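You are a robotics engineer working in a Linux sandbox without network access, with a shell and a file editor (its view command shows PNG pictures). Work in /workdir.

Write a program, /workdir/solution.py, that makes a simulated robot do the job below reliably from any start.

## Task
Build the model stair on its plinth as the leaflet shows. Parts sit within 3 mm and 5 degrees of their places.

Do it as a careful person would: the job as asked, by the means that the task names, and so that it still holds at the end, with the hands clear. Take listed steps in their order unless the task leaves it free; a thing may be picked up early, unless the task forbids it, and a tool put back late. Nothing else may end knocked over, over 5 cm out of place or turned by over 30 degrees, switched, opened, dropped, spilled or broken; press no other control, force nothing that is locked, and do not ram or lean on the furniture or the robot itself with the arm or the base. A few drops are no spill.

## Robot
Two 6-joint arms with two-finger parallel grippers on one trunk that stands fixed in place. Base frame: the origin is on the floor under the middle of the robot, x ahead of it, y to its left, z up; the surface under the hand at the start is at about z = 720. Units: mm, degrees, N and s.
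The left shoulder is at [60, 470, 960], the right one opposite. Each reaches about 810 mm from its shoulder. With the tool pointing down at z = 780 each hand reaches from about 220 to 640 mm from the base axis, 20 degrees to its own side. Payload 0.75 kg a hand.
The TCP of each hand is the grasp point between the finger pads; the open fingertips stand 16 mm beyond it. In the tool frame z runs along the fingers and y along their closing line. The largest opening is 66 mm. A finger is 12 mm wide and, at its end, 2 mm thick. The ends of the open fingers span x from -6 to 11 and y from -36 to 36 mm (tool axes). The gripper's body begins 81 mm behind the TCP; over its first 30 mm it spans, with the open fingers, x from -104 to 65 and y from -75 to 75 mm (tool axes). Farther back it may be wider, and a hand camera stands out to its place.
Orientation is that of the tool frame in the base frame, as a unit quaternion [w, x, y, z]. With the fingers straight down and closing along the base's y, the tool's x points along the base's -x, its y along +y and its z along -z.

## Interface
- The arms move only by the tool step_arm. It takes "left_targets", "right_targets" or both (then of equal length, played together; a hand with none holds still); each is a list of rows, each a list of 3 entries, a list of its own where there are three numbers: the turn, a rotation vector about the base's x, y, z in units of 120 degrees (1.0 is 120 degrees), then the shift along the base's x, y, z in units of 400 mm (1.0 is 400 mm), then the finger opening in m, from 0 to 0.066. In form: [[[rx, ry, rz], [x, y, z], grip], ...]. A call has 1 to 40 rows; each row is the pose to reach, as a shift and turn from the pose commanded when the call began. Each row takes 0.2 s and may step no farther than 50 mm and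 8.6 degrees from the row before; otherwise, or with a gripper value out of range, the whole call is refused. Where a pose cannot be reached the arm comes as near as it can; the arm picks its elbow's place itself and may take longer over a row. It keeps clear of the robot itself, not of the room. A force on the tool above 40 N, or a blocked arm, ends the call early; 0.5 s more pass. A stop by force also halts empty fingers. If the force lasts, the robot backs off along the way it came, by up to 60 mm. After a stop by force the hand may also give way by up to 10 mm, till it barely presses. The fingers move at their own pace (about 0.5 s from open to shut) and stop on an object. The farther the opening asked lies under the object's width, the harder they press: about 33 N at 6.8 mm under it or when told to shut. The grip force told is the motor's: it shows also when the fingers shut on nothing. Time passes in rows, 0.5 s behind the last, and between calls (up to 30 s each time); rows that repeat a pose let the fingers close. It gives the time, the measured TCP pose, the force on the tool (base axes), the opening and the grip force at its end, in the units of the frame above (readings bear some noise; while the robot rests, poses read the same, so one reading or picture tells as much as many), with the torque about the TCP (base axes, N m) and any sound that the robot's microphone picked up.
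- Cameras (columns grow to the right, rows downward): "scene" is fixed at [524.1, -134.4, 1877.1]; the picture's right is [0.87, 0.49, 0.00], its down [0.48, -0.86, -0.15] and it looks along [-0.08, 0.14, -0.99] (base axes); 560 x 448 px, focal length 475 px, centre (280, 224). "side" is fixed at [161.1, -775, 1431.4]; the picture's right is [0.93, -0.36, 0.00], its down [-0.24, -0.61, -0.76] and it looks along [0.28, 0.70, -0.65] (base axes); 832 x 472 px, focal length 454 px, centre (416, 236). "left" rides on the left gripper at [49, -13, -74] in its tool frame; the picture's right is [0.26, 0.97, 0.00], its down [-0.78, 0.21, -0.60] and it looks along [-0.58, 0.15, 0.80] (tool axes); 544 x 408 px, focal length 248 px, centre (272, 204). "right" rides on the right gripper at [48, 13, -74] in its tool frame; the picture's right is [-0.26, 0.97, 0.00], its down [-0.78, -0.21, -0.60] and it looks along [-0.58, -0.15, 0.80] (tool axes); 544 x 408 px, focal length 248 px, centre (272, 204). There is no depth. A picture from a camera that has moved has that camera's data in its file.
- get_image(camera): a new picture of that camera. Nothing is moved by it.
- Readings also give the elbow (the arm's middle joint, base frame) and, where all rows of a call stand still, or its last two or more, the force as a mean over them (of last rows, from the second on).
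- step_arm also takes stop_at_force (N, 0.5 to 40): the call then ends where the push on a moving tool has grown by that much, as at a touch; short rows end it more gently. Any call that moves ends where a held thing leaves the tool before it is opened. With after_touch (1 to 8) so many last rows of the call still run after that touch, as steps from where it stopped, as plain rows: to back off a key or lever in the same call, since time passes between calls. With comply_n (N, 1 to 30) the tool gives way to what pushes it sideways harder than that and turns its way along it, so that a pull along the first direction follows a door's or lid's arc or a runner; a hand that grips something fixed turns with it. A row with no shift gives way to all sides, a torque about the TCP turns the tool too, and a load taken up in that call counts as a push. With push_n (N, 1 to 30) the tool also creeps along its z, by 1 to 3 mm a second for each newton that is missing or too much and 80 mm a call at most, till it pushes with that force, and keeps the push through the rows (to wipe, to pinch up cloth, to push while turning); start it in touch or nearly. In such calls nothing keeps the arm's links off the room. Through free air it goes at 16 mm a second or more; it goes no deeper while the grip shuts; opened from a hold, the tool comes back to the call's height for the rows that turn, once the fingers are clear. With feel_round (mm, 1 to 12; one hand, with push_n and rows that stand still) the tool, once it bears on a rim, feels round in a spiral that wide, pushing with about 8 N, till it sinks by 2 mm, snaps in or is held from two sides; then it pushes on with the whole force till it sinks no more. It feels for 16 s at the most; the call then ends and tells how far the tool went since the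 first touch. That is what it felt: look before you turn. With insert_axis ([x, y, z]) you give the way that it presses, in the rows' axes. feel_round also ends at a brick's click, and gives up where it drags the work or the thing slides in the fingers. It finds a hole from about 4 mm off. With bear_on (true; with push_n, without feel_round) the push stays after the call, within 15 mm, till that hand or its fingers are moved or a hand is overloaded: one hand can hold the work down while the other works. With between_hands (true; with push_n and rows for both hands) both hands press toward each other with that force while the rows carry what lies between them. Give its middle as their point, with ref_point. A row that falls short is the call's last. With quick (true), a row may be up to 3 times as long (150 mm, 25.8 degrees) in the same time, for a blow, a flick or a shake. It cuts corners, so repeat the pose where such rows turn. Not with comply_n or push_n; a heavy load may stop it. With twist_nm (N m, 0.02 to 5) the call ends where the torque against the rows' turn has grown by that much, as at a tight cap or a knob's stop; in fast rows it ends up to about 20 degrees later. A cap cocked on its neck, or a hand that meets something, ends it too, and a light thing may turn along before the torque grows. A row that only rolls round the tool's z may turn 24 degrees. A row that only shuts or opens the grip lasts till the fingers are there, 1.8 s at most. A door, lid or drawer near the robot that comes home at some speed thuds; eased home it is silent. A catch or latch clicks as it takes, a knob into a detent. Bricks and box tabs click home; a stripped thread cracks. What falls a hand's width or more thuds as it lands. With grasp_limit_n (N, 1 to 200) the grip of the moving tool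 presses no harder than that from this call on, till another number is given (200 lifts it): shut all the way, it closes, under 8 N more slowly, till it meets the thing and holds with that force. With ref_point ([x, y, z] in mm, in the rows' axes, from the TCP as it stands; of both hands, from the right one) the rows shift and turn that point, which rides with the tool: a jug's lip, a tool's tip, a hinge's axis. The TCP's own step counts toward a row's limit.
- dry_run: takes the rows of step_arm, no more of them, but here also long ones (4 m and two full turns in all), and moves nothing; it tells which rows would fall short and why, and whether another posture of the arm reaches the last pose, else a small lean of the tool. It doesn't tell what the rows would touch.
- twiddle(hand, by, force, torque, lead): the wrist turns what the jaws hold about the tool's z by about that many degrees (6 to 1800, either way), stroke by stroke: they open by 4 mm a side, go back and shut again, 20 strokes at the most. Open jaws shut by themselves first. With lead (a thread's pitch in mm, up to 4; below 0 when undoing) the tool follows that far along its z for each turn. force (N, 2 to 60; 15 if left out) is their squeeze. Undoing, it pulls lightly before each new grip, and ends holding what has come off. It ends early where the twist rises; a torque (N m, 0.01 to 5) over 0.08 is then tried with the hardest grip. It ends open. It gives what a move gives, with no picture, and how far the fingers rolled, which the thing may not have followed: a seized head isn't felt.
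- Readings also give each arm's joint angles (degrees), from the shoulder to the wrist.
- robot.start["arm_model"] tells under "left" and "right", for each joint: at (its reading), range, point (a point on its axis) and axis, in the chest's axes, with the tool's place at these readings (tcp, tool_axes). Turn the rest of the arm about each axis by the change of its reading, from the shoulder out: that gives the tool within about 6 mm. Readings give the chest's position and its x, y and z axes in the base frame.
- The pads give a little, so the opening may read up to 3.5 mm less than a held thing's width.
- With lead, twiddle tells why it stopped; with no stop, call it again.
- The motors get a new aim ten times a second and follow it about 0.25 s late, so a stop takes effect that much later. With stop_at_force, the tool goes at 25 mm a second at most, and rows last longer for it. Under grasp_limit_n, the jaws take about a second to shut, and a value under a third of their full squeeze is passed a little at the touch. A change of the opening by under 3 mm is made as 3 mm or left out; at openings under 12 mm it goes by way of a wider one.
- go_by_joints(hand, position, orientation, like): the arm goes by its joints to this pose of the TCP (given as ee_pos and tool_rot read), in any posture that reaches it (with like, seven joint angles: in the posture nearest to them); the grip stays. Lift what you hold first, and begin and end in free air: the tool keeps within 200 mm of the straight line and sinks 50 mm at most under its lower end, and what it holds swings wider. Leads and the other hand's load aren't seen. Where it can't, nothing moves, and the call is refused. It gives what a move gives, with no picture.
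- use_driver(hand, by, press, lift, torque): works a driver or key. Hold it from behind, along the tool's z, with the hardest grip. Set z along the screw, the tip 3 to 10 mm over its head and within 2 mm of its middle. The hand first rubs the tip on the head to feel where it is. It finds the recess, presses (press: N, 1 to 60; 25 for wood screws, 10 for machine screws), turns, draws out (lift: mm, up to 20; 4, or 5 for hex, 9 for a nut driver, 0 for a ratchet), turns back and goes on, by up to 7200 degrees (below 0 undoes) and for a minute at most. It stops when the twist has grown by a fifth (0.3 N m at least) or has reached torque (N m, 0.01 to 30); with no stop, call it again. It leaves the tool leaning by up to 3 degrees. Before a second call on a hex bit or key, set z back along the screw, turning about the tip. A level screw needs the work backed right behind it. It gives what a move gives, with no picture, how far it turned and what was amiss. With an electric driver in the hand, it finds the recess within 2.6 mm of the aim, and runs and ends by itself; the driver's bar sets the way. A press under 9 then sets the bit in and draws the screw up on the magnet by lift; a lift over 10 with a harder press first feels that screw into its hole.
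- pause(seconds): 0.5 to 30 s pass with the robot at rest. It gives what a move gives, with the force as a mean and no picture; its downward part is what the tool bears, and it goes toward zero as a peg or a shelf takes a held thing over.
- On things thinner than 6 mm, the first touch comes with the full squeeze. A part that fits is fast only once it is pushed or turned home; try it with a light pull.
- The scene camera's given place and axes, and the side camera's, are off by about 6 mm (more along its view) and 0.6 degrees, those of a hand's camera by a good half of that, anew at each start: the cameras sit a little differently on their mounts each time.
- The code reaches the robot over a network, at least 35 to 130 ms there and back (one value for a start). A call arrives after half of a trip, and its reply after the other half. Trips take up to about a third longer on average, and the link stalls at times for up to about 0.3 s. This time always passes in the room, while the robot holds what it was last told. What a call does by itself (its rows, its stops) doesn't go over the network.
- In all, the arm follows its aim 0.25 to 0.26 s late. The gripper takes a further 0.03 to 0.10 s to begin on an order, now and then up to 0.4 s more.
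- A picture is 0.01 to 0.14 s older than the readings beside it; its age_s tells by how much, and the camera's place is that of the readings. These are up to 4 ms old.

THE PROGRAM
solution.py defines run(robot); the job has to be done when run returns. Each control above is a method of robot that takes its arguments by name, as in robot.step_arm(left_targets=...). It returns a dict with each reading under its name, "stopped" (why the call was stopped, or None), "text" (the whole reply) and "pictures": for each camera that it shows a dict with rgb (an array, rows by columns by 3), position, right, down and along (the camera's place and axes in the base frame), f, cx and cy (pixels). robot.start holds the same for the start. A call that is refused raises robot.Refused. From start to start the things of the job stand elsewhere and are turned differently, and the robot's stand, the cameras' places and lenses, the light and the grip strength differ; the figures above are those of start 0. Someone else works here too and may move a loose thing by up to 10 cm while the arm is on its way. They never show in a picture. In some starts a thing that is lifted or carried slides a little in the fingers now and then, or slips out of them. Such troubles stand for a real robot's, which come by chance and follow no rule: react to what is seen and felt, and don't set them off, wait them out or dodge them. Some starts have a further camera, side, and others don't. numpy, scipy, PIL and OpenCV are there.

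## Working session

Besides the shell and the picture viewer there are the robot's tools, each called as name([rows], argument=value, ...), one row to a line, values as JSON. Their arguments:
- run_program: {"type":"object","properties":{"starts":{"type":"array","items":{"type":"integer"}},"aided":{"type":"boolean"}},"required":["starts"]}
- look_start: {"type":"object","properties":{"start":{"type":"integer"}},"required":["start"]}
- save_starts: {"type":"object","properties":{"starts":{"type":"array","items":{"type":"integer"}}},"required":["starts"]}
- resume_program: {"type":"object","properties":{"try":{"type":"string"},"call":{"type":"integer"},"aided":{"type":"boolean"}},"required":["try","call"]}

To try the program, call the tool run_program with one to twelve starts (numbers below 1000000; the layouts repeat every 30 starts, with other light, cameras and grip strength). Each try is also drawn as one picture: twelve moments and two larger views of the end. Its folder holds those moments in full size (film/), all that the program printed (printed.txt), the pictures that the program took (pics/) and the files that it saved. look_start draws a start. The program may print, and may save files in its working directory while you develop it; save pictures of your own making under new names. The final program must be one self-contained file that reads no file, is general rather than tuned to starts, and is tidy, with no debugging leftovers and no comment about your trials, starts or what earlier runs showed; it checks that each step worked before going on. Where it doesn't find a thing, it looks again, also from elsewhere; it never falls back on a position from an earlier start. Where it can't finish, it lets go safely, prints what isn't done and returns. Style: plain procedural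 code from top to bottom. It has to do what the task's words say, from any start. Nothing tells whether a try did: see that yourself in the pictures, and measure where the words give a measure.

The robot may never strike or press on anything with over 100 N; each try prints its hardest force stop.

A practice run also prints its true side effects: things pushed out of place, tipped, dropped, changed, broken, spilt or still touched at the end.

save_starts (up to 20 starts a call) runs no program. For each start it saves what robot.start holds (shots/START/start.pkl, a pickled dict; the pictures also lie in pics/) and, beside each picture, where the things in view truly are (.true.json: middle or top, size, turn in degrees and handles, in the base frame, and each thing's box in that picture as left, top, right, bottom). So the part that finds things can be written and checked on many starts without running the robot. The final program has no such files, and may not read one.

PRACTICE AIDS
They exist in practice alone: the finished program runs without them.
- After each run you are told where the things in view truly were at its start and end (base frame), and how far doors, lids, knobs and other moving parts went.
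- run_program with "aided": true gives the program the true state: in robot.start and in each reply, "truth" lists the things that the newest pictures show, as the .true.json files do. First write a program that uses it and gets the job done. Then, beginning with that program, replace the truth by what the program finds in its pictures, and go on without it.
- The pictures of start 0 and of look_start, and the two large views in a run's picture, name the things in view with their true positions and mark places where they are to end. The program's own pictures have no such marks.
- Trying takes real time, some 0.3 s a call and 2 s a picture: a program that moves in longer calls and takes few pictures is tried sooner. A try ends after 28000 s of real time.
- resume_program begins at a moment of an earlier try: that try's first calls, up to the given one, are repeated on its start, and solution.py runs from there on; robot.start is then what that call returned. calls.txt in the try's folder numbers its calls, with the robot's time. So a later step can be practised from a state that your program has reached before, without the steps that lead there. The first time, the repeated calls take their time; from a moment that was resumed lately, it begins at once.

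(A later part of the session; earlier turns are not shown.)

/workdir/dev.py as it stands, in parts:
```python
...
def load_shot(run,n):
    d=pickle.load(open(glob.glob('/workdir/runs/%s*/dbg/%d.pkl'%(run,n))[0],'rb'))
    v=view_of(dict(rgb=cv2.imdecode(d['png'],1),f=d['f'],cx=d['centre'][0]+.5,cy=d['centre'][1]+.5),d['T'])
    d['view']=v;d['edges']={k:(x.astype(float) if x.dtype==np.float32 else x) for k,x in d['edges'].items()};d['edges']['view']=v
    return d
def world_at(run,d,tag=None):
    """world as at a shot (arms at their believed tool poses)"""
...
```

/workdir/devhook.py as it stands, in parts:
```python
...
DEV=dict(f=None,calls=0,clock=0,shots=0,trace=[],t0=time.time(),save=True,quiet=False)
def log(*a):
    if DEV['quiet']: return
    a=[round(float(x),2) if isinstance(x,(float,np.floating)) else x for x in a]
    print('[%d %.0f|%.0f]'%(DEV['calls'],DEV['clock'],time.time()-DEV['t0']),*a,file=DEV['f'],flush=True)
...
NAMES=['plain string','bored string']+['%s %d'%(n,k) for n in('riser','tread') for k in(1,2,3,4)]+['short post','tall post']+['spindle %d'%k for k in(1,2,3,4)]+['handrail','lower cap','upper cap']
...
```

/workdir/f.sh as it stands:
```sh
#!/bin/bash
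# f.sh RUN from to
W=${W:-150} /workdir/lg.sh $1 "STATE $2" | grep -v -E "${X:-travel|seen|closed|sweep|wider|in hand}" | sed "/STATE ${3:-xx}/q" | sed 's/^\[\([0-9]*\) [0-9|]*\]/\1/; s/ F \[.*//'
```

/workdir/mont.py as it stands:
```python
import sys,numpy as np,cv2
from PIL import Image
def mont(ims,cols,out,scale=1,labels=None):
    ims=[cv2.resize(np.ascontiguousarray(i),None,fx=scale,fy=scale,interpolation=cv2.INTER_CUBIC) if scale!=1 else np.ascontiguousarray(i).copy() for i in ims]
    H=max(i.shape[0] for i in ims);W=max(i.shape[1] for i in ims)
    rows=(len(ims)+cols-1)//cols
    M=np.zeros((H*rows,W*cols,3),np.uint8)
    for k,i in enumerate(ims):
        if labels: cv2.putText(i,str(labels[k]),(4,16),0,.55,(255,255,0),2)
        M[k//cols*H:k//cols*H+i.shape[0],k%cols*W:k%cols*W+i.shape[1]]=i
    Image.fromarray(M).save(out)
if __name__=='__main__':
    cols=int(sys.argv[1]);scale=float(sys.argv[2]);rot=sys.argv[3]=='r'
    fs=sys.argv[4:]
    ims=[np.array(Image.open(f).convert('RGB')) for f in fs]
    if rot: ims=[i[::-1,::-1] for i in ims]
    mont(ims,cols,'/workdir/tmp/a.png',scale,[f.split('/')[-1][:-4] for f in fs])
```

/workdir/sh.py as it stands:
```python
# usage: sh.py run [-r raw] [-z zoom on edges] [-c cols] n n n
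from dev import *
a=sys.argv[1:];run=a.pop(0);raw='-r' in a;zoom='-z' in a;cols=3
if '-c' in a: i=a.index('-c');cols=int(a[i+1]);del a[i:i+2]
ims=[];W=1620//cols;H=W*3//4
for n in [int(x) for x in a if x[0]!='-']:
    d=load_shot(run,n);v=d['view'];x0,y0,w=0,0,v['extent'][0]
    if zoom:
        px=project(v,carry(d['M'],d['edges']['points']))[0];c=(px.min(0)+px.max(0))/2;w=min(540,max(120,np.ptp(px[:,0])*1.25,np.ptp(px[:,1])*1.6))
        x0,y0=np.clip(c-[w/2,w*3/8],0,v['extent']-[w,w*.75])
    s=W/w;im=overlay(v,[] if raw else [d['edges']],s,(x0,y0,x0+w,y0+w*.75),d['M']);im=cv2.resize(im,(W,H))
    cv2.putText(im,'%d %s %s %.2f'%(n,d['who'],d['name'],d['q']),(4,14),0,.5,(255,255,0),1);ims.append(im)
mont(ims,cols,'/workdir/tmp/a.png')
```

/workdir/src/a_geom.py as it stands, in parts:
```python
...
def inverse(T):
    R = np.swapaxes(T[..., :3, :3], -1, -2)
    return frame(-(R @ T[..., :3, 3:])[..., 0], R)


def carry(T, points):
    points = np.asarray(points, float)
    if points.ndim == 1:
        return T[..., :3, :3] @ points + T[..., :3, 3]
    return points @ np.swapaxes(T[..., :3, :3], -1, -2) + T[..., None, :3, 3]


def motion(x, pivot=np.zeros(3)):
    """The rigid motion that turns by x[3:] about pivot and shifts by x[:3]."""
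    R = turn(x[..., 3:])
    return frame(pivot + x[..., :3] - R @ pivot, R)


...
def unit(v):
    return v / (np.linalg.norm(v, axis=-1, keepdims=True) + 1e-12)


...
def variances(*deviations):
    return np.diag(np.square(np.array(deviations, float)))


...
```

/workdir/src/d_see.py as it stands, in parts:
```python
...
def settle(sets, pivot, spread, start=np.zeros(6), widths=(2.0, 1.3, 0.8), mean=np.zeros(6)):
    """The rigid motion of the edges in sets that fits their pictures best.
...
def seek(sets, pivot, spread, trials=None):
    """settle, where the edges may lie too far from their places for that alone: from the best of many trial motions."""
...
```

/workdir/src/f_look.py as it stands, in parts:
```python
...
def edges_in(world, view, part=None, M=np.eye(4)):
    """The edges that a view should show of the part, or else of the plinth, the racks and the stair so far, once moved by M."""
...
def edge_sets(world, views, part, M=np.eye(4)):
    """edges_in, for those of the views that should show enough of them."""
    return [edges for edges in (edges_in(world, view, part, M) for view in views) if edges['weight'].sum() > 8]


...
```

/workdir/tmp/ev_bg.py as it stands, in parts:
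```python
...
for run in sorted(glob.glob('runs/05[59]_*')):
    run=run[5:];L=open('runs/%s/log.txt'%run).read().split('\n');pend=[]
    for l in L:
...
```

View /workdir/runs/060_start217/film.png

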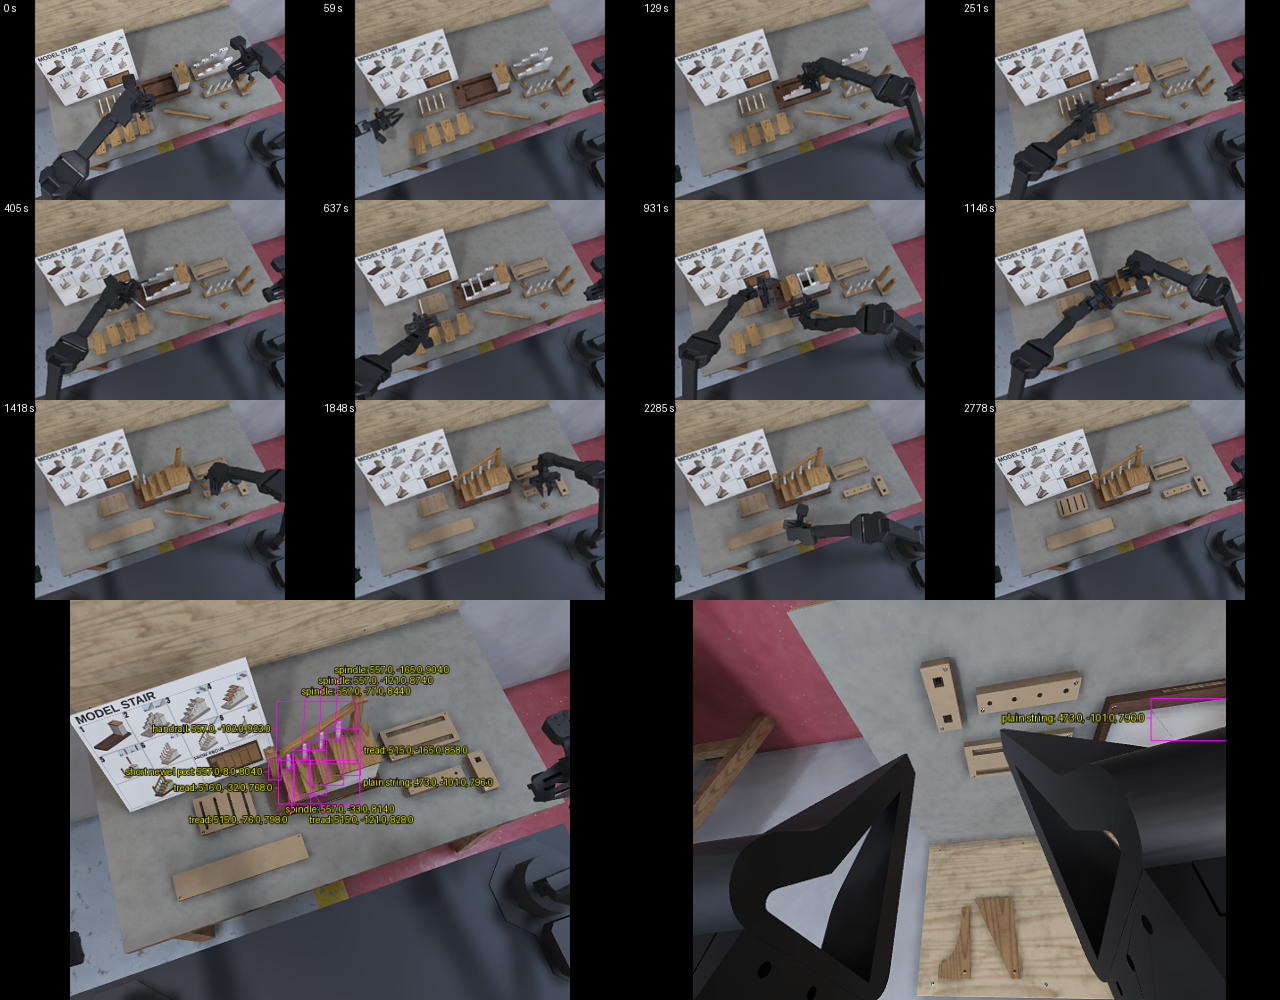

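```bash
cd /workdir; cat > tmp/t2.py <<'EOF'
import sys;sys.path.insert(0,'/workdir')
from dev import *
import re
run=sys.argv[1];frm=sys.argv[2];every=int(sys.argv[3]);names=sys.argv[4].split(',')
L=open('runs/%s/log.txt'%run).read().split('\n');on=False;k=0
for l in L:
    on|=('STATE '+frm) in l
    m=re.search(r'^\[(\d+).*#(\d+) (\w+) None n (\d+) q (\S+)',l)
    if on and m:
        k+=1
        if k%every: continue
        d=load_shot(run,int(m[2]));w=world_at(run,d);v=d['view'];v['arm']=w['arms'][d['who']]
        v['T']=inverse(d['M'])@v['T'];out=[]
        for name in names:
            p=w['parts'][NAMES.index(name)]
            if not p['done']: continue
            e=edges_in(w,v,p)
            if e['weight'].sum()<15: out.append('%s -'%name);continue
            piv=carry(p['place'],(0,0,p['kind']['form']['high'][2])) if 'post' in name else p['place'][:3,3]
            x,c,q=seek([e],piv,variances(2,2,1.5,1.5,1.5,1.5));out.append('%s %.2f %s sd %s'%(name,q,x.round(1),np.sqrt(np.diag(c))[:3].round(1)))
        print(m[1],'#'+m[2],m[3],m[5],' | '.join(out))
EOF
OMP_NUM_THREADS=1 python3 tmp/t2.py 060_start217 handrail 7 "tall post,handrail" | cut -c1-220
```

```text
911 #606 left 0.73 tall post -
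941 #623 right 0.63 tall post 0.62 [ 0.  -0.2 -0.  -0.1  0.2 -0.2] sd [2.  0.2 0.4]
984 #656 left 0.72 tall post 0.55 [ 0.5  0.1 -0.1  0.1  0.3 -0.1] sd [1.5 2.  1.3]
1001 #668 right 0.67 tall post - | handrail -
1022 #686 left 0.74 tall post 0.81 [ 0.4  0.1 -0.2  0.1 -0.4 -0.1] sd [1.7 2.  1.3] | handrail 0.80 [ 0.   0.3  0.2  0.   0.5 -0.3] sd [0.4 1.3 1.2]
1042 #697 left 0.71 tall post 0.79 [-0.9  0.4 -0.9 -0.7 -0.5  0.4] sd [0.5 1.3 0.8] | handrail 0.75 [-0.1  0.2 -0.1  0.1  0.3 -0.2] sd [0.4 1.2 1. ]
1062 #716 right 0.79 tall post - | handrail -
1078 #733 left 0.73 tall post 0.73 [-0.6 -0.2 -0.9 -0.5 -0.7  0.3] sd [0.5 1.4 1. ] | handrail 0.74 [-0.1 -0.8  0.2  0.1  0.1  0.1] sd [0.4 1.2 1. ]
1101 #754 right 0.78 tall post - | handrail -
1120 #769 left 0.69 tall post 0.76 [-0.6 -1.4 -1.2 -0.3 -0.7  0.7] sd [0.6 1.2 0.7] | handrail 0.79 [ 0.1 -1.4  0.2 -0.2 -0.3  0.2] sd [0.5 1.1 1. ]
1146 #792 right 0.8 tall post - | handrail -
1166 #811 left 0.68 tall post 0.78 [-0.4 -1.9 -0.4  0.1 -0.6  0.5] sd [0.6 1.2 0.6] | handrail 0.78 [ 0.3 -0.9 -0.2 -0.1 -0.2  0.2] sd [0.5 1.2 1. ]
1189 #832 left 0.69 tall post 0.80 [-0.1 -1.5 -0.4 -0.  -0.5  0.7] sd [0.6 1.2 0.6] | handrail 0.78 [ 0.4 -1.7  0.3 -0.3  0.1  0.1] sd [0.5 1.2 1. ]
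1208 #847 left 0.64 tall post 0.74 [-0.4 -2.7 -0.7 -0.1 -1.4 -0. ] sd [0.9 0.9 0.7] | handrail 0.81 [-0.3 -0.9  0.4 -0.3 -0.3  0.3] sd [0.9 1.1 1.1]
1231 #868 right 0.78 tall post - | handrail -
1247 #885 left 0.61 tall post 0.74 [-0.9 -4.1 -0.4  0.5 -1.7 -0.1] sd [0.9 0.9 0.8] | handrail 0.81 [-0.5 -1.1  0.3 -0.2 -0.3  0.4] sd [0.9 1.2 1.1]
1280 #906 right 0.8 tall post - | handrail -
1300 #919 right 0.75 tall post - | handrail 0.62 [ 0.6 -0.  -0.  -0.2  0.4 -0. ] sd [0.4 1.8 1.4]
1320 #938 left 0.63 tall post 0.72 [ 0.  -2.7 -1.1  0.3 -1.4 -0.4] sd [0.9 0.7 0.6] | handrail 0.78 [ 0.2 -1.4  0.3  0.3 -0.5  0.6] sd [0.9 0.9 0.8]
1346 #961 right 0.76 tall post - | handrail 0.64 [ 0.8 -0.4 -0.2 -0.4  0.1 -0.1] sd [0.5 1.8 1.4]
1359 #976 left 0.6 tall post 0.73 [-0.1 -3.3 -1.3  0.7 -1.2 -0.4] sd [0.9 0.8 0.6] | handrail 0.78 [ 0.  -1.3  0.2  0.3 -0.3  0.7] sd [0.9 0.9 0.8]
1386 #995 right 0.77 tall post - | handrail 0.44 [ 0.4 -0.  -0.  -0.   0.1  0. ] sd [0.5 2.  1.5]
1402 #1012 left 0.67 tall post 0.53 [-0.3 -2.3  0.3  0.  -0.8  0.3] sd [0.3 1.4 0.9] | handrail 0.73 [-0.  -0.3 -0.2  0.4 -0.2  0.5] sd [0.4 1.4 1.2]
1428 #1035 right 0.77 tall post - | handrail 0.41 [ 0.5 -0.1 -0.  -0.   0.3  0.1] sd [0.4 2.  1.5]
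1449 #1054 right 0.77 tall post - | handrail 0.35 [ 0.4  0.   0.  -0.   0.2  0.1] sd [0.6 2.  1.5]
1479 #1065 left 0.65 tall post 0.76 [-1.6 -2.   0.7 -0.3 -1.1  0.4] sd [0.6 1.6 0.8] | handrail 0.76 [-0.2 -0.6 -0.4 -0.1 -0.7  0.6] sd [0.5 1.7 1.2]
1502 #1086 right 0.78 tall post - | handrail -
1518 #1103 left 0.69 tall post 0.79 [-0.3  0.5 -1.2  0.4 -0.1  0.5] sd [0.6 1.6 0.9] | handrail 0.77 [ 0.4 -0.2 -0.1 -0.  -0.2  0.3] sd [0.5 1.5 1.1]
1541 #1124 right 0.79 tall post - | handrail -
1561 #1139 left 0.72 tall post 0.79 [-0.3 -1.4 -0.5  0.1 -0.6  0.7] sd [0.5 1.2 0.9] | handrail 0.76 [-0.1  0.1  0.  -0.2  0.2 -0. ] sd [1.4 1.4 1.2]
1587 #1162 right 0.73 tall post - | handrail 0.57 [ 0.4  0.5  0.2  0.3  0.2 -0.1] sd [0.3 1.7 1.4]
1610 #1183 left 0.74 tall post 0.79 [ 0.1 -1.  -0.5  0.2 -0.4  0.8] sd [0.5 1.2 0.8] | handrail 0.71 [ 0.1 -0.8  0.5 -0.2 -0.1  0.2] sd [1.7 1.4 1.2]
```

```bash
cd /workdir; python3 - <<'EOF'
import re,glob,collections
c={'lower cap':[], 'upper cap':[]}
for f in sorted(glob.glob('runs/0[3456][0-9]_*/log.txt')):
    cur=None;n=collections.Counter()
    for l in open(f):
        m=re.search(r'STATE (.*) call',l)
        if m: cur=m[1]
        elif cur in c and '  at ' in l and 'PLAN' not in l and 'EARLY' not in l: n[cur]+=.5
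    for k in c:
        if n[k]: c[k].append((n[k],f[5:-8]))
for k,v in c.items():
    print(k,len(v),sorted(collections.Counter(x for x,_ in v).items()),[x for x in v if x[0]>3])
EOF
ls runs/060_start217/pics | tail -3; cat runs/060_start217/printed.txt | tail -3; grep -rl "truly, at the end" runs/060_start217 | head; ls start0 start0/pics shots | head -30
```

```text
lower cap 90 [(1.0, 85), (2.0, 3), (3.0, 1), (28.0, 1)] [(28.0, '034_start14')]
upper cap 87 [(1.0, 77), (2.0, 4), (2.5, 1), (3.0, 1), (5.5, 1), (12.0, 1), (13.0, 1), (41.0, 1)] [(13.0, '040_start53'), (12.0, '049_start123'), (5.5, '055_start169'), (41.0, '060_start217')]
997_right.png
999_left.json
999_left.png
The stair is built.
shots:
0
1
10
11
12
13
14
15
16
17
18
19
2
20
21
22
23
24
25
26
27
28
29
3
4
5
6
7
8
```

```bash
cd /workdir; grep -n "upper cap" runs/060_start217/log.txt | grep '#' | awk '{print $1,$3,$4,$10}' | sed -n '8,14p;60,66p;215,240p' | tr '\n' ';'; OMP_NUM_THREADS=1 python3 sh.py 060_start217 -c 3 -r 697 698 699 885 886 1183 >/dev/null
```

```text
1233:[1045 #703 left 0.74;1235:[1049 #704 right 0.73;1236:[1049 #705 left 0.72;1240:[1052 #708 right 0.71;1241:[1052 #709 left 0.76;1245:[1055 #712 right 0.7;1246:[1055 #713 left 0.77;1354:[1137 #785 left 0.72;1356:[1140 #786 right 0.7;1357:[1140 #787 left 0.7;1363:[1143 #790 right 0.68;1364:[1143 #791 left 0.65;1370:[1146 #794 right 0.69;1371:[1146 #795 left 0.69;1796:[1425 #1033 right 0.68;1797:[1425 #1034 left 0.51;1803:[1428 #1037 right 0.68;1804:[1428 #1038 left 0.51;1806:[1432 #1039 right 0.68;1807:[1432 #1040 left 0.59;1813:[1435 #1043 right 0.69;1814:[1435 #1044 left 0.5;1820:[1438 #1047 right 0.72;1821:[1438 #1048 left 0.51;1823:[1442 #1049 right 0.67;1824:[1442 #1050 left 0.53;1826:[1445 #1051 right 0.69;1827:[1445 #1052 left 0.61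;1843:[1461 #1057 right 0.79;1847:[1464 #1059 right 0.82;1849:[1468 #1061 right 0.78;1853:[1475 #1063 right 0.8;1863:[1479 #1066 right 0.78;1864:[1479 #1067 left 0.57;1870:[1482 #1070 right 0.66;1871:[1482 #1071 left 0.64;1873:[1486 #1072 right 0.65;1874:[1486 #1073 left 0.69;1880:[1489 #1076 right 0.68;1881:[1489 #1077 left 0.64;
```

View /workdir/tmp/a.png

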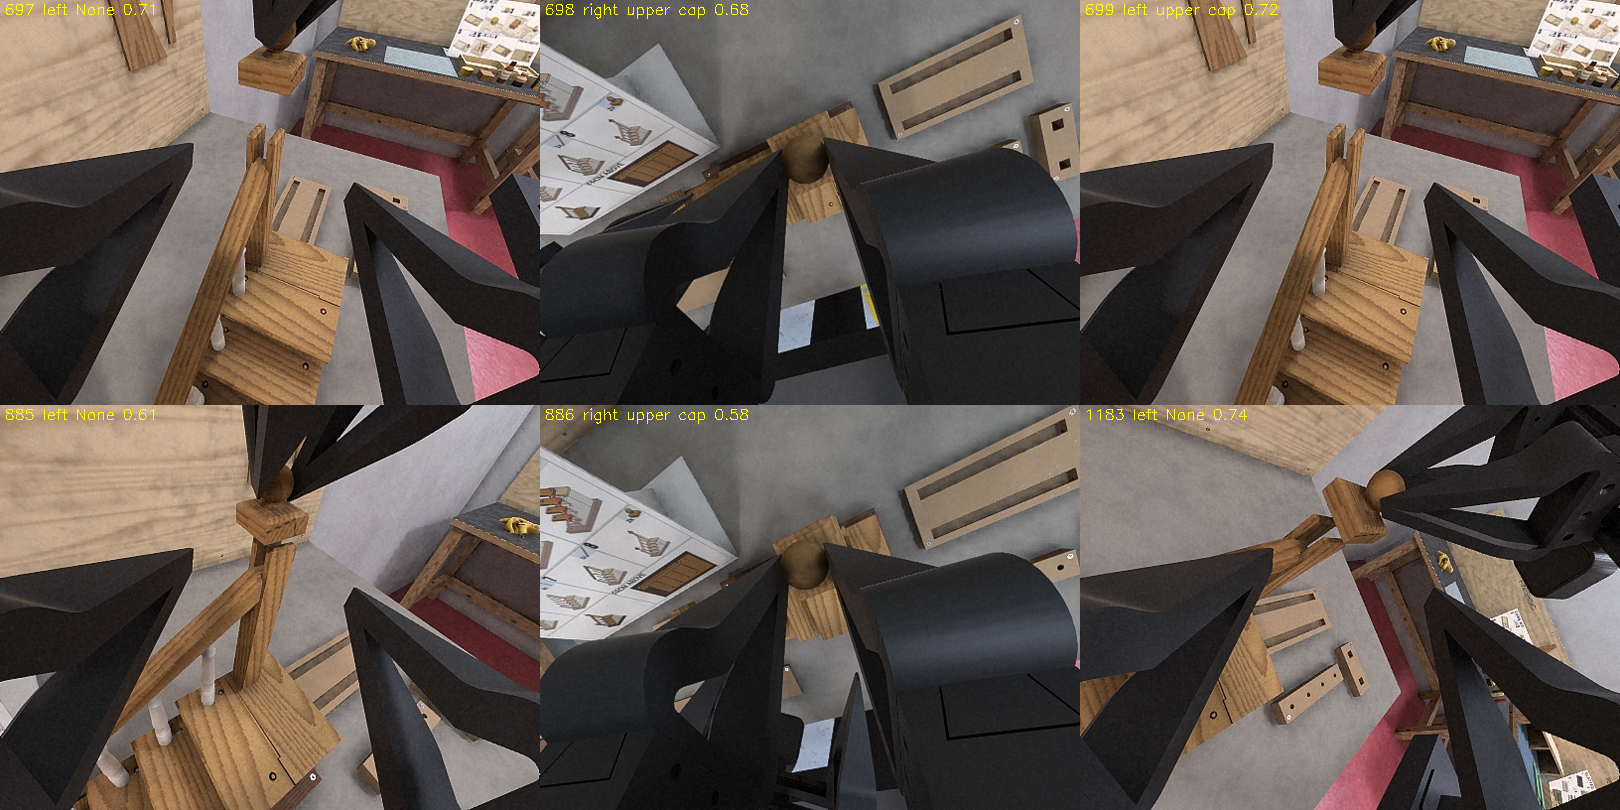

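```bash
cd /workdir; cat > tmp/t3.py <<'EOF'
import sys;sys.path.insert(0,'/workdir')
from dev import *
import re
DEV['quiet']=True
def lean(run,n,cap):
    d=load_shot(run,n);w=world_at(run,d);v=d['view'];v['arm']=w['arms'][d['who']]
    if v['arm']['held']: return None
    v['T']=inverse(d['M'])@v['T']
    post=w['parts'][10+(cap=='upper cap')];top=w['parts'][NAMES.index(cap)]['place'][:3,3];foot=post['place'][:3,3]
    out=[]
    for it in range(3):
        sets=edge_sets(w,[v],post)
        if not sets: return None
        x,c,q=seek(sets,foot,variances(.3,.3,.2,1.2,1.2,.5))
        post['T']=motion(x,foot)@post['T'];out.append((carry(post['T']@inverse(post['place']),top)-top)[:2])
        e=edges_in(w,v);y,_,qq=settle([e],e['points'].mean(0),variances(.4,.4,.4,.15,.15,.15),widths=(1.3,.8));v['T']=inverse(motion(y,e['points'].mean(0)))@v['T']
    return out,q,unit(top-v['T'][:3,3])
for run in sys.argv[2:]:
    cap=sys.argv[1];cur=None;last=None;res=None;k=0
    for l in open('runs/%s/log.txt'%run):
        m=re.search(r'STATE (.*) call',l)
        if m: cur=m[1]
        if cur!=cap: continue
        m=re.search(r'#(\d+) (\w+) None n',l)
        if m: last=(last or [])[-1:]+[int(m[1])]
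        if '  at ' in l and 'PLAN' not in l:
            k+=1
            if k%2==0: res=lean(run,last[-1],cap)
        m=re.search(r'^\[(\d+).*lower .* h (\S+) off \[([^\]]*)\]',l)
        if m and res and float(m[2])<7.7:
            off=np.array(m[3].split(),float)[:2]
            print(run,m[1],'post',res[0][0].round(1),res[0][-1].round(1),'q %.2f'%res[1],'dir',res[2].round(1),'landed',off.round(1),'h',m[2],'miss',(off-res[0][-1]).round(1),'IN' if float(m[2])<4.5 else '');res=None
EOF
(OMP_NUM_THREADS=1 python3 tmp/t3.py "upper cap" 060_start217 > tmp/o1.txt &  OMP_NUM_THREADS=1 python3 tmp/t3.py "upper cap" 040_start53 049_start123 055_start169 060_start21{0,1,2,3,4,5,6,8,9} 060_start22{0,1} > tmp/o2.txt; wait); cat tmp/o1.txt tmp/o2.txt
```

```text
060_start217 1049 post [ 0.  -0.8] [-0.2 -0.5] q 0.78 dir [ 0.3 -0.8 -0.5] landed [0.7 0.3] h 6.66 miss [0.9 0.9] 
060_start217 1059 post [-0.9  1.3] [-1.1  2. ] q 0.69 dir [ 0.3 -0.8 -0.5] landed [-0.8  0.2] h 6.78 miss [ 0.3 -1.8] 
060_start217 1069 post [-0.1 -1. ] [ 0.1 -1.9] q 0.68 dir [ 0.3 -0.8 -0.5] landed [0.3 0.3] h 6.7 miss [0.2 2.2] 
060_start217 1082 post [-0.8  0.8] [-1.   1.2] q 0.73 dir [ 0.3 -0.8 -0.5] landed [ 1.1 -0.6] h 6.79 miss [ 2.1 -1.8] 
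060_start217 1095 post [-0.5 -1.1] [-0.5 -1.6] q 0.73 dir [ 0.3 -0.8 -0.5] landed [ 1.1 -0.8] h 6.47 miss [1.6 0.8] 
060_start217 1108 post [-0.7  0.4] [-0.8 -0. ] q 0.71 dir [ 0.3 -0.8 -0.5] landed [0.5 1.8] h 6.79 miss [1.3 1.9] 
060_start217 1124 post [-0.8 -0.8] [-0.8 -0.8] q 0.70 dir [ 0.4 -0.8 -0.4] landed [1.2 0.3] h 6.42 miss [2.  1.1] 
060_start217 1137 post [-0.7 -1. ] [-0.7 -1.6] q 0.72 dir [ 0.4 -0.8 -0.4] landed [ 0.3 -0.1] h 6.26 miss [0.9 1.5] 
060_start217 1150 post [-0.3 -1.7] [-0.4 -1.9] q 0.74 dir [ 0.4 -0.8 -0.5] landed [ 0.5 -0. ] h 6.51 miss [0.9 1.9] 
060_start217 1160 post [-0.2 -2.2] [-0.3 -2.5] q 0.74 dir [ 0.4 -0.8 -0.5] landed [-0.2  0.5] h 6.33 miss [0.1 3. ] 
060_start217 1173 post [-0.6 -1.1] [-0.5 -1.8] q 0.72 dir [ 0.4 -0.8 -0.5] landed [3.  2.9] h 5.78 miss [3.6 4.7] 
060_start217 1186 post [-0.6 -0.6] [-0.6 -1.2] q 0.73 dir [ 0.4 -0.8 -0.5] landed [ 1.1 -0.4] h 5.96 miss [1.7 0.8] 
060_start217 1202 post [-0.3 -2.9] [ 0.6 -3.6] q 0.78 dir [ 0.7 -0.6 -0.5] landed [2.  1.5] h 7.07 miss [1.4 5.1] 
060_start217 1215 post [ 0.2 -2.7] [ 0.4 -3. ] q 0.76 dir [ 0.6 -0.6 -0.5] landed [0.5 0.2] h 6.78 miss [0.1 3.2] 
060_start217 1228 post [-0.9 -3.2] [-0.1 -3.9] q 0.75 dir [ 0.6 -0.6 -0.5] landed [ 1.5 -0.8] h 6.68 miss [1.6 3.1] 
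060_start217 1238 post [-0.7 -3.7] [ 1.  -5.4] q 0.75 dir [ 0.6 -0.6 -0.5] landed [ 0.1 -0.7] h 6.73 miss [-0.9  4.7] 
060_start217 1251 post [-0.8 -3.9] [ 0.3 -5.2] q 0.74 dir [ 0.6 -0.6 -0.5] landed [1.  1.6] h 6.31 miss [0.7 6.8] 
060_start217 1264 post [ 0.5 -2.8] [ 2.  -4.5] q 0.78 dir [ 0.6 -0.6 -0.5] landed [ 2.2 -1.1] h 6.46 miss [0.2 3.4] 
060_start217 1304 post [-0.6 -2.3] [ 1.4 -4.5] q 0.70 dir [ 0.7 -0.5 -0.4] landed [ 1.  -1.2] h 7.05 miss [-0.4  3.3] 
060_start217 1314 post [ 1.3 -1.6] [ 2.  -2.5] q 0.78 dir [ 0.7 -0.5 -0.4] landed [ 1.5 -0.1] h 6.7 miss [-0.5  2.3] 
060_start217 1327 post [ 0.4 -2.7] [ 1.3 -3.5] q 0.70 dir [ 0.7 -0.5 -0.4] landed [3.1 1.7] h 7.27 miss [1.9 5.1] 
060_start217 1340 post [ 0.6 -2.5] [ 2.4 -4.3] q 0.75 dir [ 0.7 -0.5 -0.4] landed [1.2 1.1] h 7.03 miss [-1.2  5.3] 
060_start217 1353 post [ 0.5 -3. ] [ 1.4 -4. ] q 0.78 dir [ 0.7 -0.5 -0.4] landed [1.4 1.3] h 7.51 miss [-0.   5.2] 
060_start217 1363 post [ 0.  -3.1] [ 1.8 -4.6] q 0.74 dir [ 0.7 -0.5 -0.4] landed [ 0.2 -0.8] h 7.33 miss [-1.6  3.8] 
060_start217 1380 post [-0.2 -1.9] [ 0.2 -4.5] q 0.53 dir [ 0.2 -0.9 -0.5] landed [-0.7  1.4] h 6.57 miss [-0.8  5.9] 
060_start217 1393 post [ 0.  -4.1] [ 0.2 -5.1] q 0.55 dir [ 0.2 -0.9 -0.5] landed [2.4 0.6] h 6.45 miss [2.2 5.7] 
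060_start217 1409 post [ 0.  -3.4] [ 0.1 -5. ] q 0.59 dir [ 0.2 -0.9 -0.5] landed [-1.5  1.5] h 6.58 miss [-1.7  6.5] 
060_start217 1419 post [-1.5 -2.3] [-0.6 -5. ] q 0.54 dir [ 0.2 -0.8 -0.5] landed [0.3 0.3] h 6.08 miss [0.9 5.3] 
060_start217 1442 post [-0.  -2.1] [-0.2 -2.7] q 0.56 dir [ 0.2 -0.9 -0.5] landed [ 1.6 -0. ] h 6.16 miss [1.8 2.7] 
060_start217 1496 post [-1.4 -0.3] [-1.2 -1. ] q 0.71 dir [ 0.3 -0.9 -0.4] landed [2.7 4.1] h 7.2 miss [3.9 5.1] 
060_start217 1509 post [-0.5  1.8] [-1.3  3.1] q 0.75 dir [ 0.3 -0.9 -0.4] landed [1.3 1.2] h 5.99 miss [ 2.6 -1.8] 
060_start217 1522 post [-0.7  1.9] [-1.   2.1] q 0.74 dir [ 0.3 -0.9 -0.4] landed [0.8 0.3] h 6.06 miss [ 1.8 -1.8] 
060_start217 1532 post [-1.1  1.1] [-1.3  1. ] q 0.76 dir [ 0.3 -0.9 -0.4] landed [0.8 1.6] h 5.8 miss [2.1 0.5] 
060_start217 1545 post [-1.1  1.5] [-1.6  2. ] q 0.71 dir [ 0.3 -0.9 -0.4] landed [ 3.1 -0.4] h 5.97 miss [ 4.6 -2.4] 
060_start217 1565 post [ 0.1 -2.1] [ 0.2 -2.8] q 0.81 dir [ 0.3 -0.8 -0.5] landed [ 0.  -0.2] h 6.81 miss [-0.2  2.6] 
060_start217 1578 post [-0.2 -1. ] [-0.2 -1.5] q 0.78 dir [ 0.3 -0.8 -0.5] landed [0.1 3. ] h 6.24 miss [0.3 4.5] 
060_start217 1591 post [ 0.5 -2. ] [ 0.4 -2.2] q 0.80 dir [ 0.3 -0.8 -0.5] landed [ 0.8 -0.7] h 6.97 miss [0.5 1.4] 
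060_start217 1604 post [ 0.1 -1.8] [ 0.3 -2.6] q 0.77 dir [ 0.3 -0.8 -0.5] landed [-1.5  1.1] h 7.41 miss [-1.8  3.7] 
060_start217 1617 post [ 0.3 -1.6] [ 0.3 -2.1] q 0.80 dir [ 0.3 -0.8 -0.5] landed [-1.  -1.9] h 3.53 miss [-1.3  0.2] IN
040_start53 1034 post [-0.6 -0. ] [-1.   0.5] q 0.57 dir [ 0.4 -0.8 -0.5] landed [0.8 1.7] h 6.57 miss [1.8 1.2] 
040_start53 1084 post [ 0.8 -4. ] [ 1.9 -6.2] q 0.76 dir [ 0.3 -0.7 -0.7] landed [-0.8  0.9] h 7.57 miss [-2.7  7.1] 
040_start53 1209 post [ 1.6 -3.9] [ 2.9 -6.3] q 0.76 dir [ 0.4 -0.6 -0.7] landed [ 0.5 -2.2] h 2.69 miss [-2.4  4. ] IN
049_start123 1596 post [-0.2 -3.6] [ 2.3 -6.3] q 0.77 dir [ 0.6 -0.6 -0.5] landed [ 0.8 -0.8] h 7.61 miss [-1.6  5.5] 
049_start123 1639 post [ 1.7 -4. ] [ 3.5 -6.5] q 0.86 dir [ 0.6 -0.6 -0.5] landed [ 0.4 -0.6] h 7.65 miss [-3.1  5.9] 
049_start123 1655 post [-0.7 -1.6] [-0.1 -3.1] q 0.64 dir [ 0.3 -0.8 -0.5] landed [ 1.1 -1.2] h 7.57 miss [1.2 1.9] 
049_start123 1668 post [-0.3 -2.2] [ 0.2 -3.5] q 0.63 dir [ 0.3 -0.8 -0.5] landed [ 0.7 -1.8] h 7.61 miss [0.5 1.6] 
049_start123 1691 post [ 0.  -2.4] [ 0.5 -3.6] q 0.64 dir [ 0.3 -0.8 -0.5] landed [1.5 0.6] h 7.63 miss [1.  4.2] 
049_start123 1701 post [ 0.3 -3. ] [ 0.9 -4.4] q 0.63 dir [ 0.3 -0.8 -0.5] landed [ 0.9 -1.4] h 7.25 miss [0.1 3. ] 
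049_start123 1714 post [ 0.3 -2.7] [ 0.6 -3.7] q 0.64 dir [ 0.3 -0.8 -0.5] landed [-2.2 -2.8] h 1.79 miss [-2.8  0.9] IN
055_start169 859 post [0.2 0. ] [ 0.2 -0.1] q 0.78 dir [ 0.4 -0.7 -0.5] landed [ 0.6 -0.1] h 7.45 miss [ 0.4 -0. ] 
055_start169 869 post [ 0.9 -1.4] [ 1.2 -1.8] q 0.85 dir [ 0.4 -0.7 -0.5] landed [ 0.8 -0.1] h 7.23 miss [-0.4  1.7] 
055_start169 898 post [-0.8  2.5] [-0.6  2.7] q 0.75 dir [ 0.2 -0.9 -0.4] landed [ 4.1 -1.1] h 5.92 miss [ 4.8 -3.8] 
055_start169 911 post [-0.4  2.3] [-0.6  2.6] q 0.72 dir [ 0.2 -0.9 -0.5] landed [ 0.7 -1. ] h 5.7 miss [ 1.2 -3.6] 
060_start210 1812 post [-0.3  0.4] [-0.3  0.8] q 0.46 dir [ 0.2 -0.8 -0.6] landed [0.4 0.5] h 3.32 miss [ 0.6 -0.3] IN
060_start211 853 post [-1.   2.4] [-1.2  2.7] q 0.61 dir [ 0.3 -0.7 -0.6] landed [0.2 3.2] h 6.5 miss [1.4 0.5] 
060_start211 866 post [-0.  -0.5] [ 0.3 -1.1] q 0.69 dir [ 0.3 -0.7 -0.6] landed [-1.1 -0.1] h 0.18 miss [-1.4  0.9] IN
060_start212 894 post [ 1.3 -1.4] [ 1.8 -1.8] q 0.79 dir [ 0.7 -0.6 -0.4] landed [0.1 0.3] h 4.68 miss [-1.8  2.1] 
060_start213 1065 post [-1.4  2.1] [-1.6  2.2] q 0.67 dir [ 0.5 -0.7 -0.5] landed [ 0.6 -0.6] h 1.31 miss [ 2.3 -2.8] IN
060_start214 913 post [ 0.8 -1.3] [ 2.  -3.6] q 0.72 dir [ 0.3 -0.8 -0.5] landed [-0.8 -0.5] h 2.52 miss [-2.9  3. ] IN
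060_start215 982 post [ 0.9 -0.2] [ 1.4 -0.6] q 0.76 dir [ 0.8 -0.4 -0.4] landed [1.2 0.3] h 6.84 miss [-0.2  0.9] 
060_start216 887 post [-0.1  0.2] [0.1 0.4] q 0.70 dir [-0.1  0.8 -0.6] landed [-0.9 -1.2] h 1.53 miss [-1.  -1.6] IN
060_start218 942 post [ 1.3 -2.1] [ 2.4 -3.7] q 0.86 dir [ 0.4 -0.7 -0.6] landed [ 0.6 -0.6] h 4.45 miss [-1.7  3.1] IN
060_start219 946 post [-0.3  0.3] [-1.2  1.8] q 0.68 dir [ 0.4 -0.8 -0.5] landed [-1.8 -1. ] h 1.91 miss [-0.6 -2.7] IN
060_start220 1069 post [-0.1  0. ] [-0.   0.1] q 0.72 dir [ 0.5 -0.8 -0.4] landed [-0.9 -2. ] h 1.81 miss [-0.9 -2.1] IN
060_start221 901 post [ 0.1 -1.8] [ 0.3 -2.4] q 0.74 dir [ 0.  -0.8 -0.5] landed [-0.1 -0.5] h 1.54 miss [-0.4  2. ] IN
```

```bash
cd /workdir; X="travel|wider|posts" ./f.sh 060_start210 "tread 1" "tread 2" | grep -v '#' | cut -c1-150 | awk 'NR<62 || /PLAN|PUT|SET/' | cut -c1-150; cat src/b_arm.py | sed -n 95,224p
```

```text
340 STATE tread 1 call 340
344 inspect V1 tread 1 [0.5 0.49 0.49 0.49 0.17 0.16] [-1. 0. 0.] [-163. 141. 11.] TRUE None
344 PLAN tread 1 0 0 0 left at [-57. 1. -0.] dir [-0. 0. -1.] cl [0. 1. 0.] -> right at [-1. -0. 3.] dir [-0.5 0. 0.9] cl [0. -1. 0.] -> lef
353 seen tread 1 [0.14 0.16 0.07 0.22 -0.28 -0.05]
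354 closed 49.2 for 50.1 tool moved [-0.4 0.39 -0.19 0.04 -0.13 0.36]
356 in hand [-0.45 -0.23 -0.01 -0.36 -0.15 -0.55] 49.2
356 PLAN tread 1 0.12 0 0 left at [-58. 1. -1.] dir [-0. -0. -1.] cl [0. 1. -0.]
360 at 0.65 [-0.16 10.37 37.73 -0.1 0.26 0.33]
363 at 0.79 [0.62 3.98 17.62 -0.23 2.07 -0.22]
367 lower 0 0 0 h 11.93 off [0.09 2.01 11.8 0.02 0.18 0.1 ]
370 lower 0 0 0 h 11.0 off [0.46 2.16 10.94 -0.01 0.07 0.27]
373 lower 0 0 0 h 11.42 off [0.71 1.88 11.26 0.24 0.29 0.14]
376 lower 0 0 0 h 9.63 off [-0.17 2.26 9.43 0.44 0.41 0.33]
379 lower 0 0 0 h 9.67 off [-0.03 2.17 9.57 0.49 0.29 0.17]
382 lower 0 0 0 h 11.34 off [-0.17 2.2 11.18 0.25 0.29 0.33]
385 lower 0 0 0 h 11.01 off [0.65 2.04 10.89 0.25 0.25 0.09]
388 lower 0 0 0 h 8.24 off [-1.21 2.42 8.18 0.28 0.18 0.28]
391 at 0.79 [0.06 5.08 23.34 0.39 0.2 0.14]
394 at 0.8 [1.47 4.12 21.9 -0.19 -0.14 0.03]
398 lower 0 0 0 h 10.86 off [0.55 2.21 10.78 -0.09 0.09 0.16]
401 lower 0 0 0 h 12.55 off [0.56 2.03 12.34 0.04 0.29 0.26]
404 lower 0 0 0 h 10.34 off [0.09 2.38 10.26 0.21 0.17 0.32]
407 lower 0 0 0 h 9.9 off [0.38 2.3 9.81 0.39 0.25 0.17]
410 lower 0 0 0 h 10.09 off [-0.13 2.13 9.95 0.38 0.32 0.21]
413 lower 0 0 0 h 11.38 off [0.88 2.17 11.04 0.26 0.55 0.07]
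416 lower 0 0 0 h 11.17 off [0.87 2.3 10.86 0.09 0.45 0.19]
419 lower 0 0 0 h 9.08 off [-0.33 2.51 9.04 0.2 0.12 0.37]
422 at 0.79 [0.26 5.15 22.6 0.28 -0.06 0.23]
425 at 0.79 [0.45 5.2 21.49 0.08 0.06 0.16]
429 lower 0 0 0 h 9.23 off [0.14 2.2 9.14 0.14 0.17 0.25]
432 lower 0 0 0 h 9.79 off [0.05 1.96 9.61 0.22 0.32 0.18]
435 lower 0 0 0 h 13.1 off [1.18 1.92 12.94 0.12 0.26 0.24]
438 lower 0 0 0 h 11.67 off [0.77 2.15 11.48 0.03 0.26 0.23]
441 lower 0 0 0 h 10.88 off [0.53 2.1 10.85 0.18 0.1 0.22]
444 lower 0 0 0 h 11.61 off [0.58 2.04 11.45 0.04 0.24 0.27]
447 lower 0 0 0 h 9.54 off [-0.33 2.15 9.37 0.33 0.34 0.4 ]
450 lower 0 0 0 h 10.05 off [-0.45 1.93 9.85 0.35 0.38 0.25]
453 at 0.79 [1.41 3.76 23.97 0.22 -0.1 -0.11]
456 at 0.78 [0.76 4.52 21.12 -0.15 -0.11 0.05]
460 lower 0 0 0 h 10.12 off [0.24 2.09 9.97 0.13 0.26 0.14]
463 lower 0 0 0 h 9.84 off [0.09 2.15 9.61 0.28 0.4 0.17]
466 lower 0 0 0 h 12.62 off [1.1 2.09 12.44 0.05 0.26 0.25]
469 lower 0 0 0 h 10.3 off [0.52 2.39 10.24 0.26 0.16 0.23]
472 lower 0 0 0 h 10.43 off [0.53 2.1 10.35 0.1 0.13 0.2 ]
475 lower 0 0 0 h 12.18 off [0.91 2.11 12.12 0.03 0.1 0.28]
478 lower 0 0 0 h 12.09 off [0.67 2.13 12.02 0.04 0.1 0.3 ]
481 lower 0 0 0 h 11.52 off [0.64 2.28 11.39 0.08 0.2 0.29]
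484 at 0.79 [-0.32 4.3 24.07 0.33 0.16 0.09]
487 at 0.79 [0.14 3.66 21.63 -0.2 -0.03 -0.02]
491 lower 0 0 0 h 11.08 off [0.6 2.15 10.98 0.06 0.15 0.15]
494 lower 0 0 0 h 11.14 off [0.54 2.24 11.01 0.16 0.24 0.32]
497 lower 0 0 0 h 11.21 off [0.49 2.24 11.11 0.07 0.15 0.32]
500 lower 0 0 0 h 10.89 off [0.82 2.28 10.75 0.22 0.26 0.21]
503 lower 0 0 0 h 8.16 off [-0.84 2.54 7.9 0.5 0.51 0.28]
506 lower 0 0 0 h 12.25 off [1.12 2.26 12.1 0.21 0.27 0.24]
509 lower 0 0 0 h 10.52 off [0.45 2.42 10.38 0.23 0.26 0.32]
512 lower 0 0 0 h 9.85 off [-0.5 2.63 9.69 0.3 0.31 0.36]
515 at 0.79 [-0.44 4.59 24.17 0.38 0.14 0.07]
518 at 0.79 [0.5 4.36 22.34 0.23 -0. -0.11]
522 lower 0 0 0 h 11.69 off [0.53 1.94 11.53 -0.02 0.21 0.19]
525 lower 0 0 0 h 11.3 off [1.15 2.32 11.02 0.1 0.42 0.23]
547 PLAN tread 1 1.12 0 0 left at [-58. 1. -0.] dir [0. 0. -1.] cl [0. 1. 0.]
739 PLAN tread 1 2.12 0 0 left at [-58. 1. -0.] dir [0.1 0. -1. ] cl [0. 1. 0.]
931 PLAN tread 1 3.12 0 0 left at [-58. 1. -1.] dir [0.1 0. -1. ] cl [0. 1. 0.]
931 SET DOWN tread 1 (array([-119.47, 25.31, 18.98]), array([-12.36, 11.12, 88.8 ]))
943 PLAN tread 1 4.12 1.5 0 left at [22. -0. 0.] dir [-0. 0. -1.] cl [0. 1. 0.] -> right at [56. 1. 0.] dir [-0.2 0. 1. ] cl [0. -1. 0.] -
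955 PLAN tread 1 4.25 0 0 left at [23. 0. -0.] dir [0. 0. -1.] cl [0. 1. 0.] -> right at [-21. -0. 3.] dir [0.2 0. 1. ] cl [0. 1. 0.] -> l
970 PLAN tread 1 4.38 0 0 right at [-23. -0. 2.] dir [0.2 0. 1. ] cl [0. 1. -0.] -> left at [-57. 1. -0.] dir [0.3 0. -0.9] cl [-0. -1. -0
984 PLAN tread 1 4.5 0 0 left at [-57. 1. -0.] dir [0.3 0. -0.9] cl [0. -1. 0.]
1005 PUT tread 1 0.77 [0.14 0.27 0.02 -0.48 -0.05 -0.37]


def read_tool(reading, name):
    w, x, y, z = reading[name + '_tool_rot']
    return frame(np.subtract(reading[name + '_ee_pos'], SHOULDERS[name]), Rotation.from_quat([x, y, z, w]).as_matrix())


def camera_of(picture):
    axes = np.array([picture['right'], picture['down'], picture['along']]).T
    return frame(picture['position'], Rotation.from_matrix(axes).as_matrix())


def new_arm(start, name, errors, span):
    """All that is known of an arm; its errors are that span of the world's."""
    T = read_tool(start, name)
    mount = inverse(frame(SHOULDERS[name]) @ T) @ camera_of(start['pictures'][name])
    q = joints_of(T)
    return dict(name=name, base=frame(SHOULDERS[name]), q=q, aim=q, width=start[name + '_width'], opening=WIDEST,
                held=None, read=T, skew=np.zeros(6), read_mount=mount, mount=mount, errors=errors[span], span=span,
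                sag=np.zeros(6), play=np.zeros(6), heading=np.zeros(6))


def take_readings(world, reply):
    """Notes where the arms are and what they have lost; the error that a tool has just where it stands fades as it moves on."""
    for name, arm in world['arms'].items():
        arm['read'] = read_tool(reply, name)
        q, local = joints_of(arm['read'] @ motion(arm['skew'])), slice(arm['span'].stop - 6, arm['span'].stop)
        kept = np.exp(-size((q - arm['q']) * LEVERS) / 150)
        world['errors'][local] *= kept
        world['doubt'][local] *= kept
        world['doubt'][:, local] *= kept
        world['doubt'][local, local] += (1 - kept ** 2) * ARM_DOUBT[18:, 18:]
        arm.update(q=q, width=reply[name + '_width'])
        part = arm['held']
        if part and arm['opening'] == 0 and arm['width'] < 0.4 * part['width']:
            log('LOST', part['name'], arm['width'], (tool(arm) @ part['T'])[:3, 3])  #D
            part.update(T=None, last=(tool(arm) @ part['T'])[:3, 3], holder=None, rests=part['kind']['rests'])
            arm['held'] = None
    return reply


def set_aim(world, arm, reading):
    """Commands the pose at which the arm stands, so that its aim is known from here on."""
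    name = arm['name']
    arm['aim'] = joints_of(read_tool(reading, name))
    try:
        take_readings(world, world['robot'].go_by_joints(hand=name, position=reading[name + '_ee_pos'],
                                                         orientation=reading[name + '_tool_rot'],
                                                         like=reading[name + '_joint angles']))
    except world['robot'].Refused as refusal:
        print(f'The {name} arm stays as it stands: {refusal}')
    log('aim set', name, arm['aim'], arm['q'] - arm['aim'])  #D


def aim_for(arm, q, heading):
    """The aim that brings the joints to rest at q: it leads each by its sag and, the way it heads, by its friction."""
    upper, fore, T = links_of(q)
    elbow, wrist, hand = fore[:3, 3], carry(fore, 300 * EZ), carry(T, -100 * EZ)
    moments = [0 * EZ, 7 * elbow + 10 * wrist + 11 * hand, 10 * wrist + 11 * hand - 21 * elbow] + [11 * (hand - wrist)] * 3
    axes = [EZ, upper[:3, 1], fore[:3, 1], fore[:3, 2], (fore @ spin(EZ, q[3]))[:3, 1], T[:3, 2]]
    sag = SOFTNESS * (np.cross(moments, EZ) * axes).sum(1) / 1e4
    return q + sag + arm['sag'] + heading * (PLAY + 0.55 * np.abs(sag) + arm['play'])


def steps_between(a, b, pace):
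    """Joint angles that lead from a to b in rows of a length that goes with pace."""
    way = links_of(np.linspace(a, b, 25))[2]
    shift, twist = size(np.diff(way[:, :3, 3], axis=0)), size(turn_of(way[1:] @ inverse(way[:-1])))
    count = int(24 * max(shift.max() / 46, twist.max() / 8, np.abs(b - a).max() / 24 / 12) / pace) + 1
    return list(np.linspace(a, b, count + 1)[1:])


def send(world, arm, aims):
    """Leads an arm's aim through joint angles; tells whether it got there with all that it held."""
    rows, held = [row for a, b in zip([arm['aim']] + aims, aims) for row in steps_between(a, b, 1)], arm['held']
    while rows:
        batch, rows = np.array(rows[:40]), rows[40:]
        steps = gap(links_of(batch)[2], links_of(arm['aim'])[2])
        targets = [[list(step[3:] / 120), list(step[:3] / 400), arm['opening'] / 1000] for step in steps]
        DEV['batch'] = batch  #D
        reply = take_readings(world, world['robot'].step_arm(**{arm['name'] + '_targets': targets}))
        arm['aim'] = batch[-1]
        if reply['stopped']:
            log('STOPPED', arm['name'], reply['stopped'], reply[arm['name'] + '_ft_force'], arm['width'])  #D
            set_aim(world, arm, reply)
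        if reply['stopped'] or arm['held'] is not held:
            return False
    return True


def drive(world, arm, path, pace):
    """Takes the joints through path, and at its end lets go of the lead that their friction needs."""
    aims, heading = [], np.zeros(6)
    for a, b in zip([arm['q']] + list(path), path):
        turned = np.where(np.abs(b - a) * LEVERS > 0.25, np.sign(b - a), heading)
        aims += [aim_for(arm, q, turned) for q in [a] * (turned != heading).any().item() + steps_between(a, b, pace)]
        heading = turned
    arm['heading'] = heading
    return send(world, arm, aims + [aims[-1]] * 2 + [aim_for(arm, path[-1], 0)])


def learn(arm, goal):
    """Corrects the arm's leads by how far its last move missed the joint angles goal."""
    miss = 0.28 * np.clip(goal - arm['q'], -0.6, 0.6) * np.abs(arm['heading'])
    arm['sag'] = 0.97 * arm['sag'] + 0.75 * miss
    arm['play'] = 0.97 * arm['play'] + 0.25 * miss * arm['heading']


def follow(world, arm, poses, pace):
    """Moves the tool in straight lines through poses."""
    path = []
    for begin, end in zip([tool(arm), *poses], poses):
        step = gap(end, begin)
        count = int(max(size(step[:3]) / 20, size(step[3:]) / 4)) + 1
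        path += list(joints_for(arm, motion(np.outer(np.arange(1, count + 1) / count, step), begin[:3, 3]) @ begin))
    smooth = np.abs(np.diff([arm['q']] + path, axis=0)).max() < 40
    return smooth and leeway(np.array(path)).min() > -6 and drive(world, arm, path, pace)


def glide(world, arm, T, pace=0.3):
    """Moves the tool through free air to T, and learns from how it arrives."""
    arrived = follow(world, arm, [T], pace)
    learn(arm, joints_for(arm, T) if arrived else arm['q'])
    return arrived


def set_fingers(world, arm, opening):
    if opening != arm['opening']:
        arm['opening'] = opening
        send(world, arm, [arm['aim']] * 3)
```

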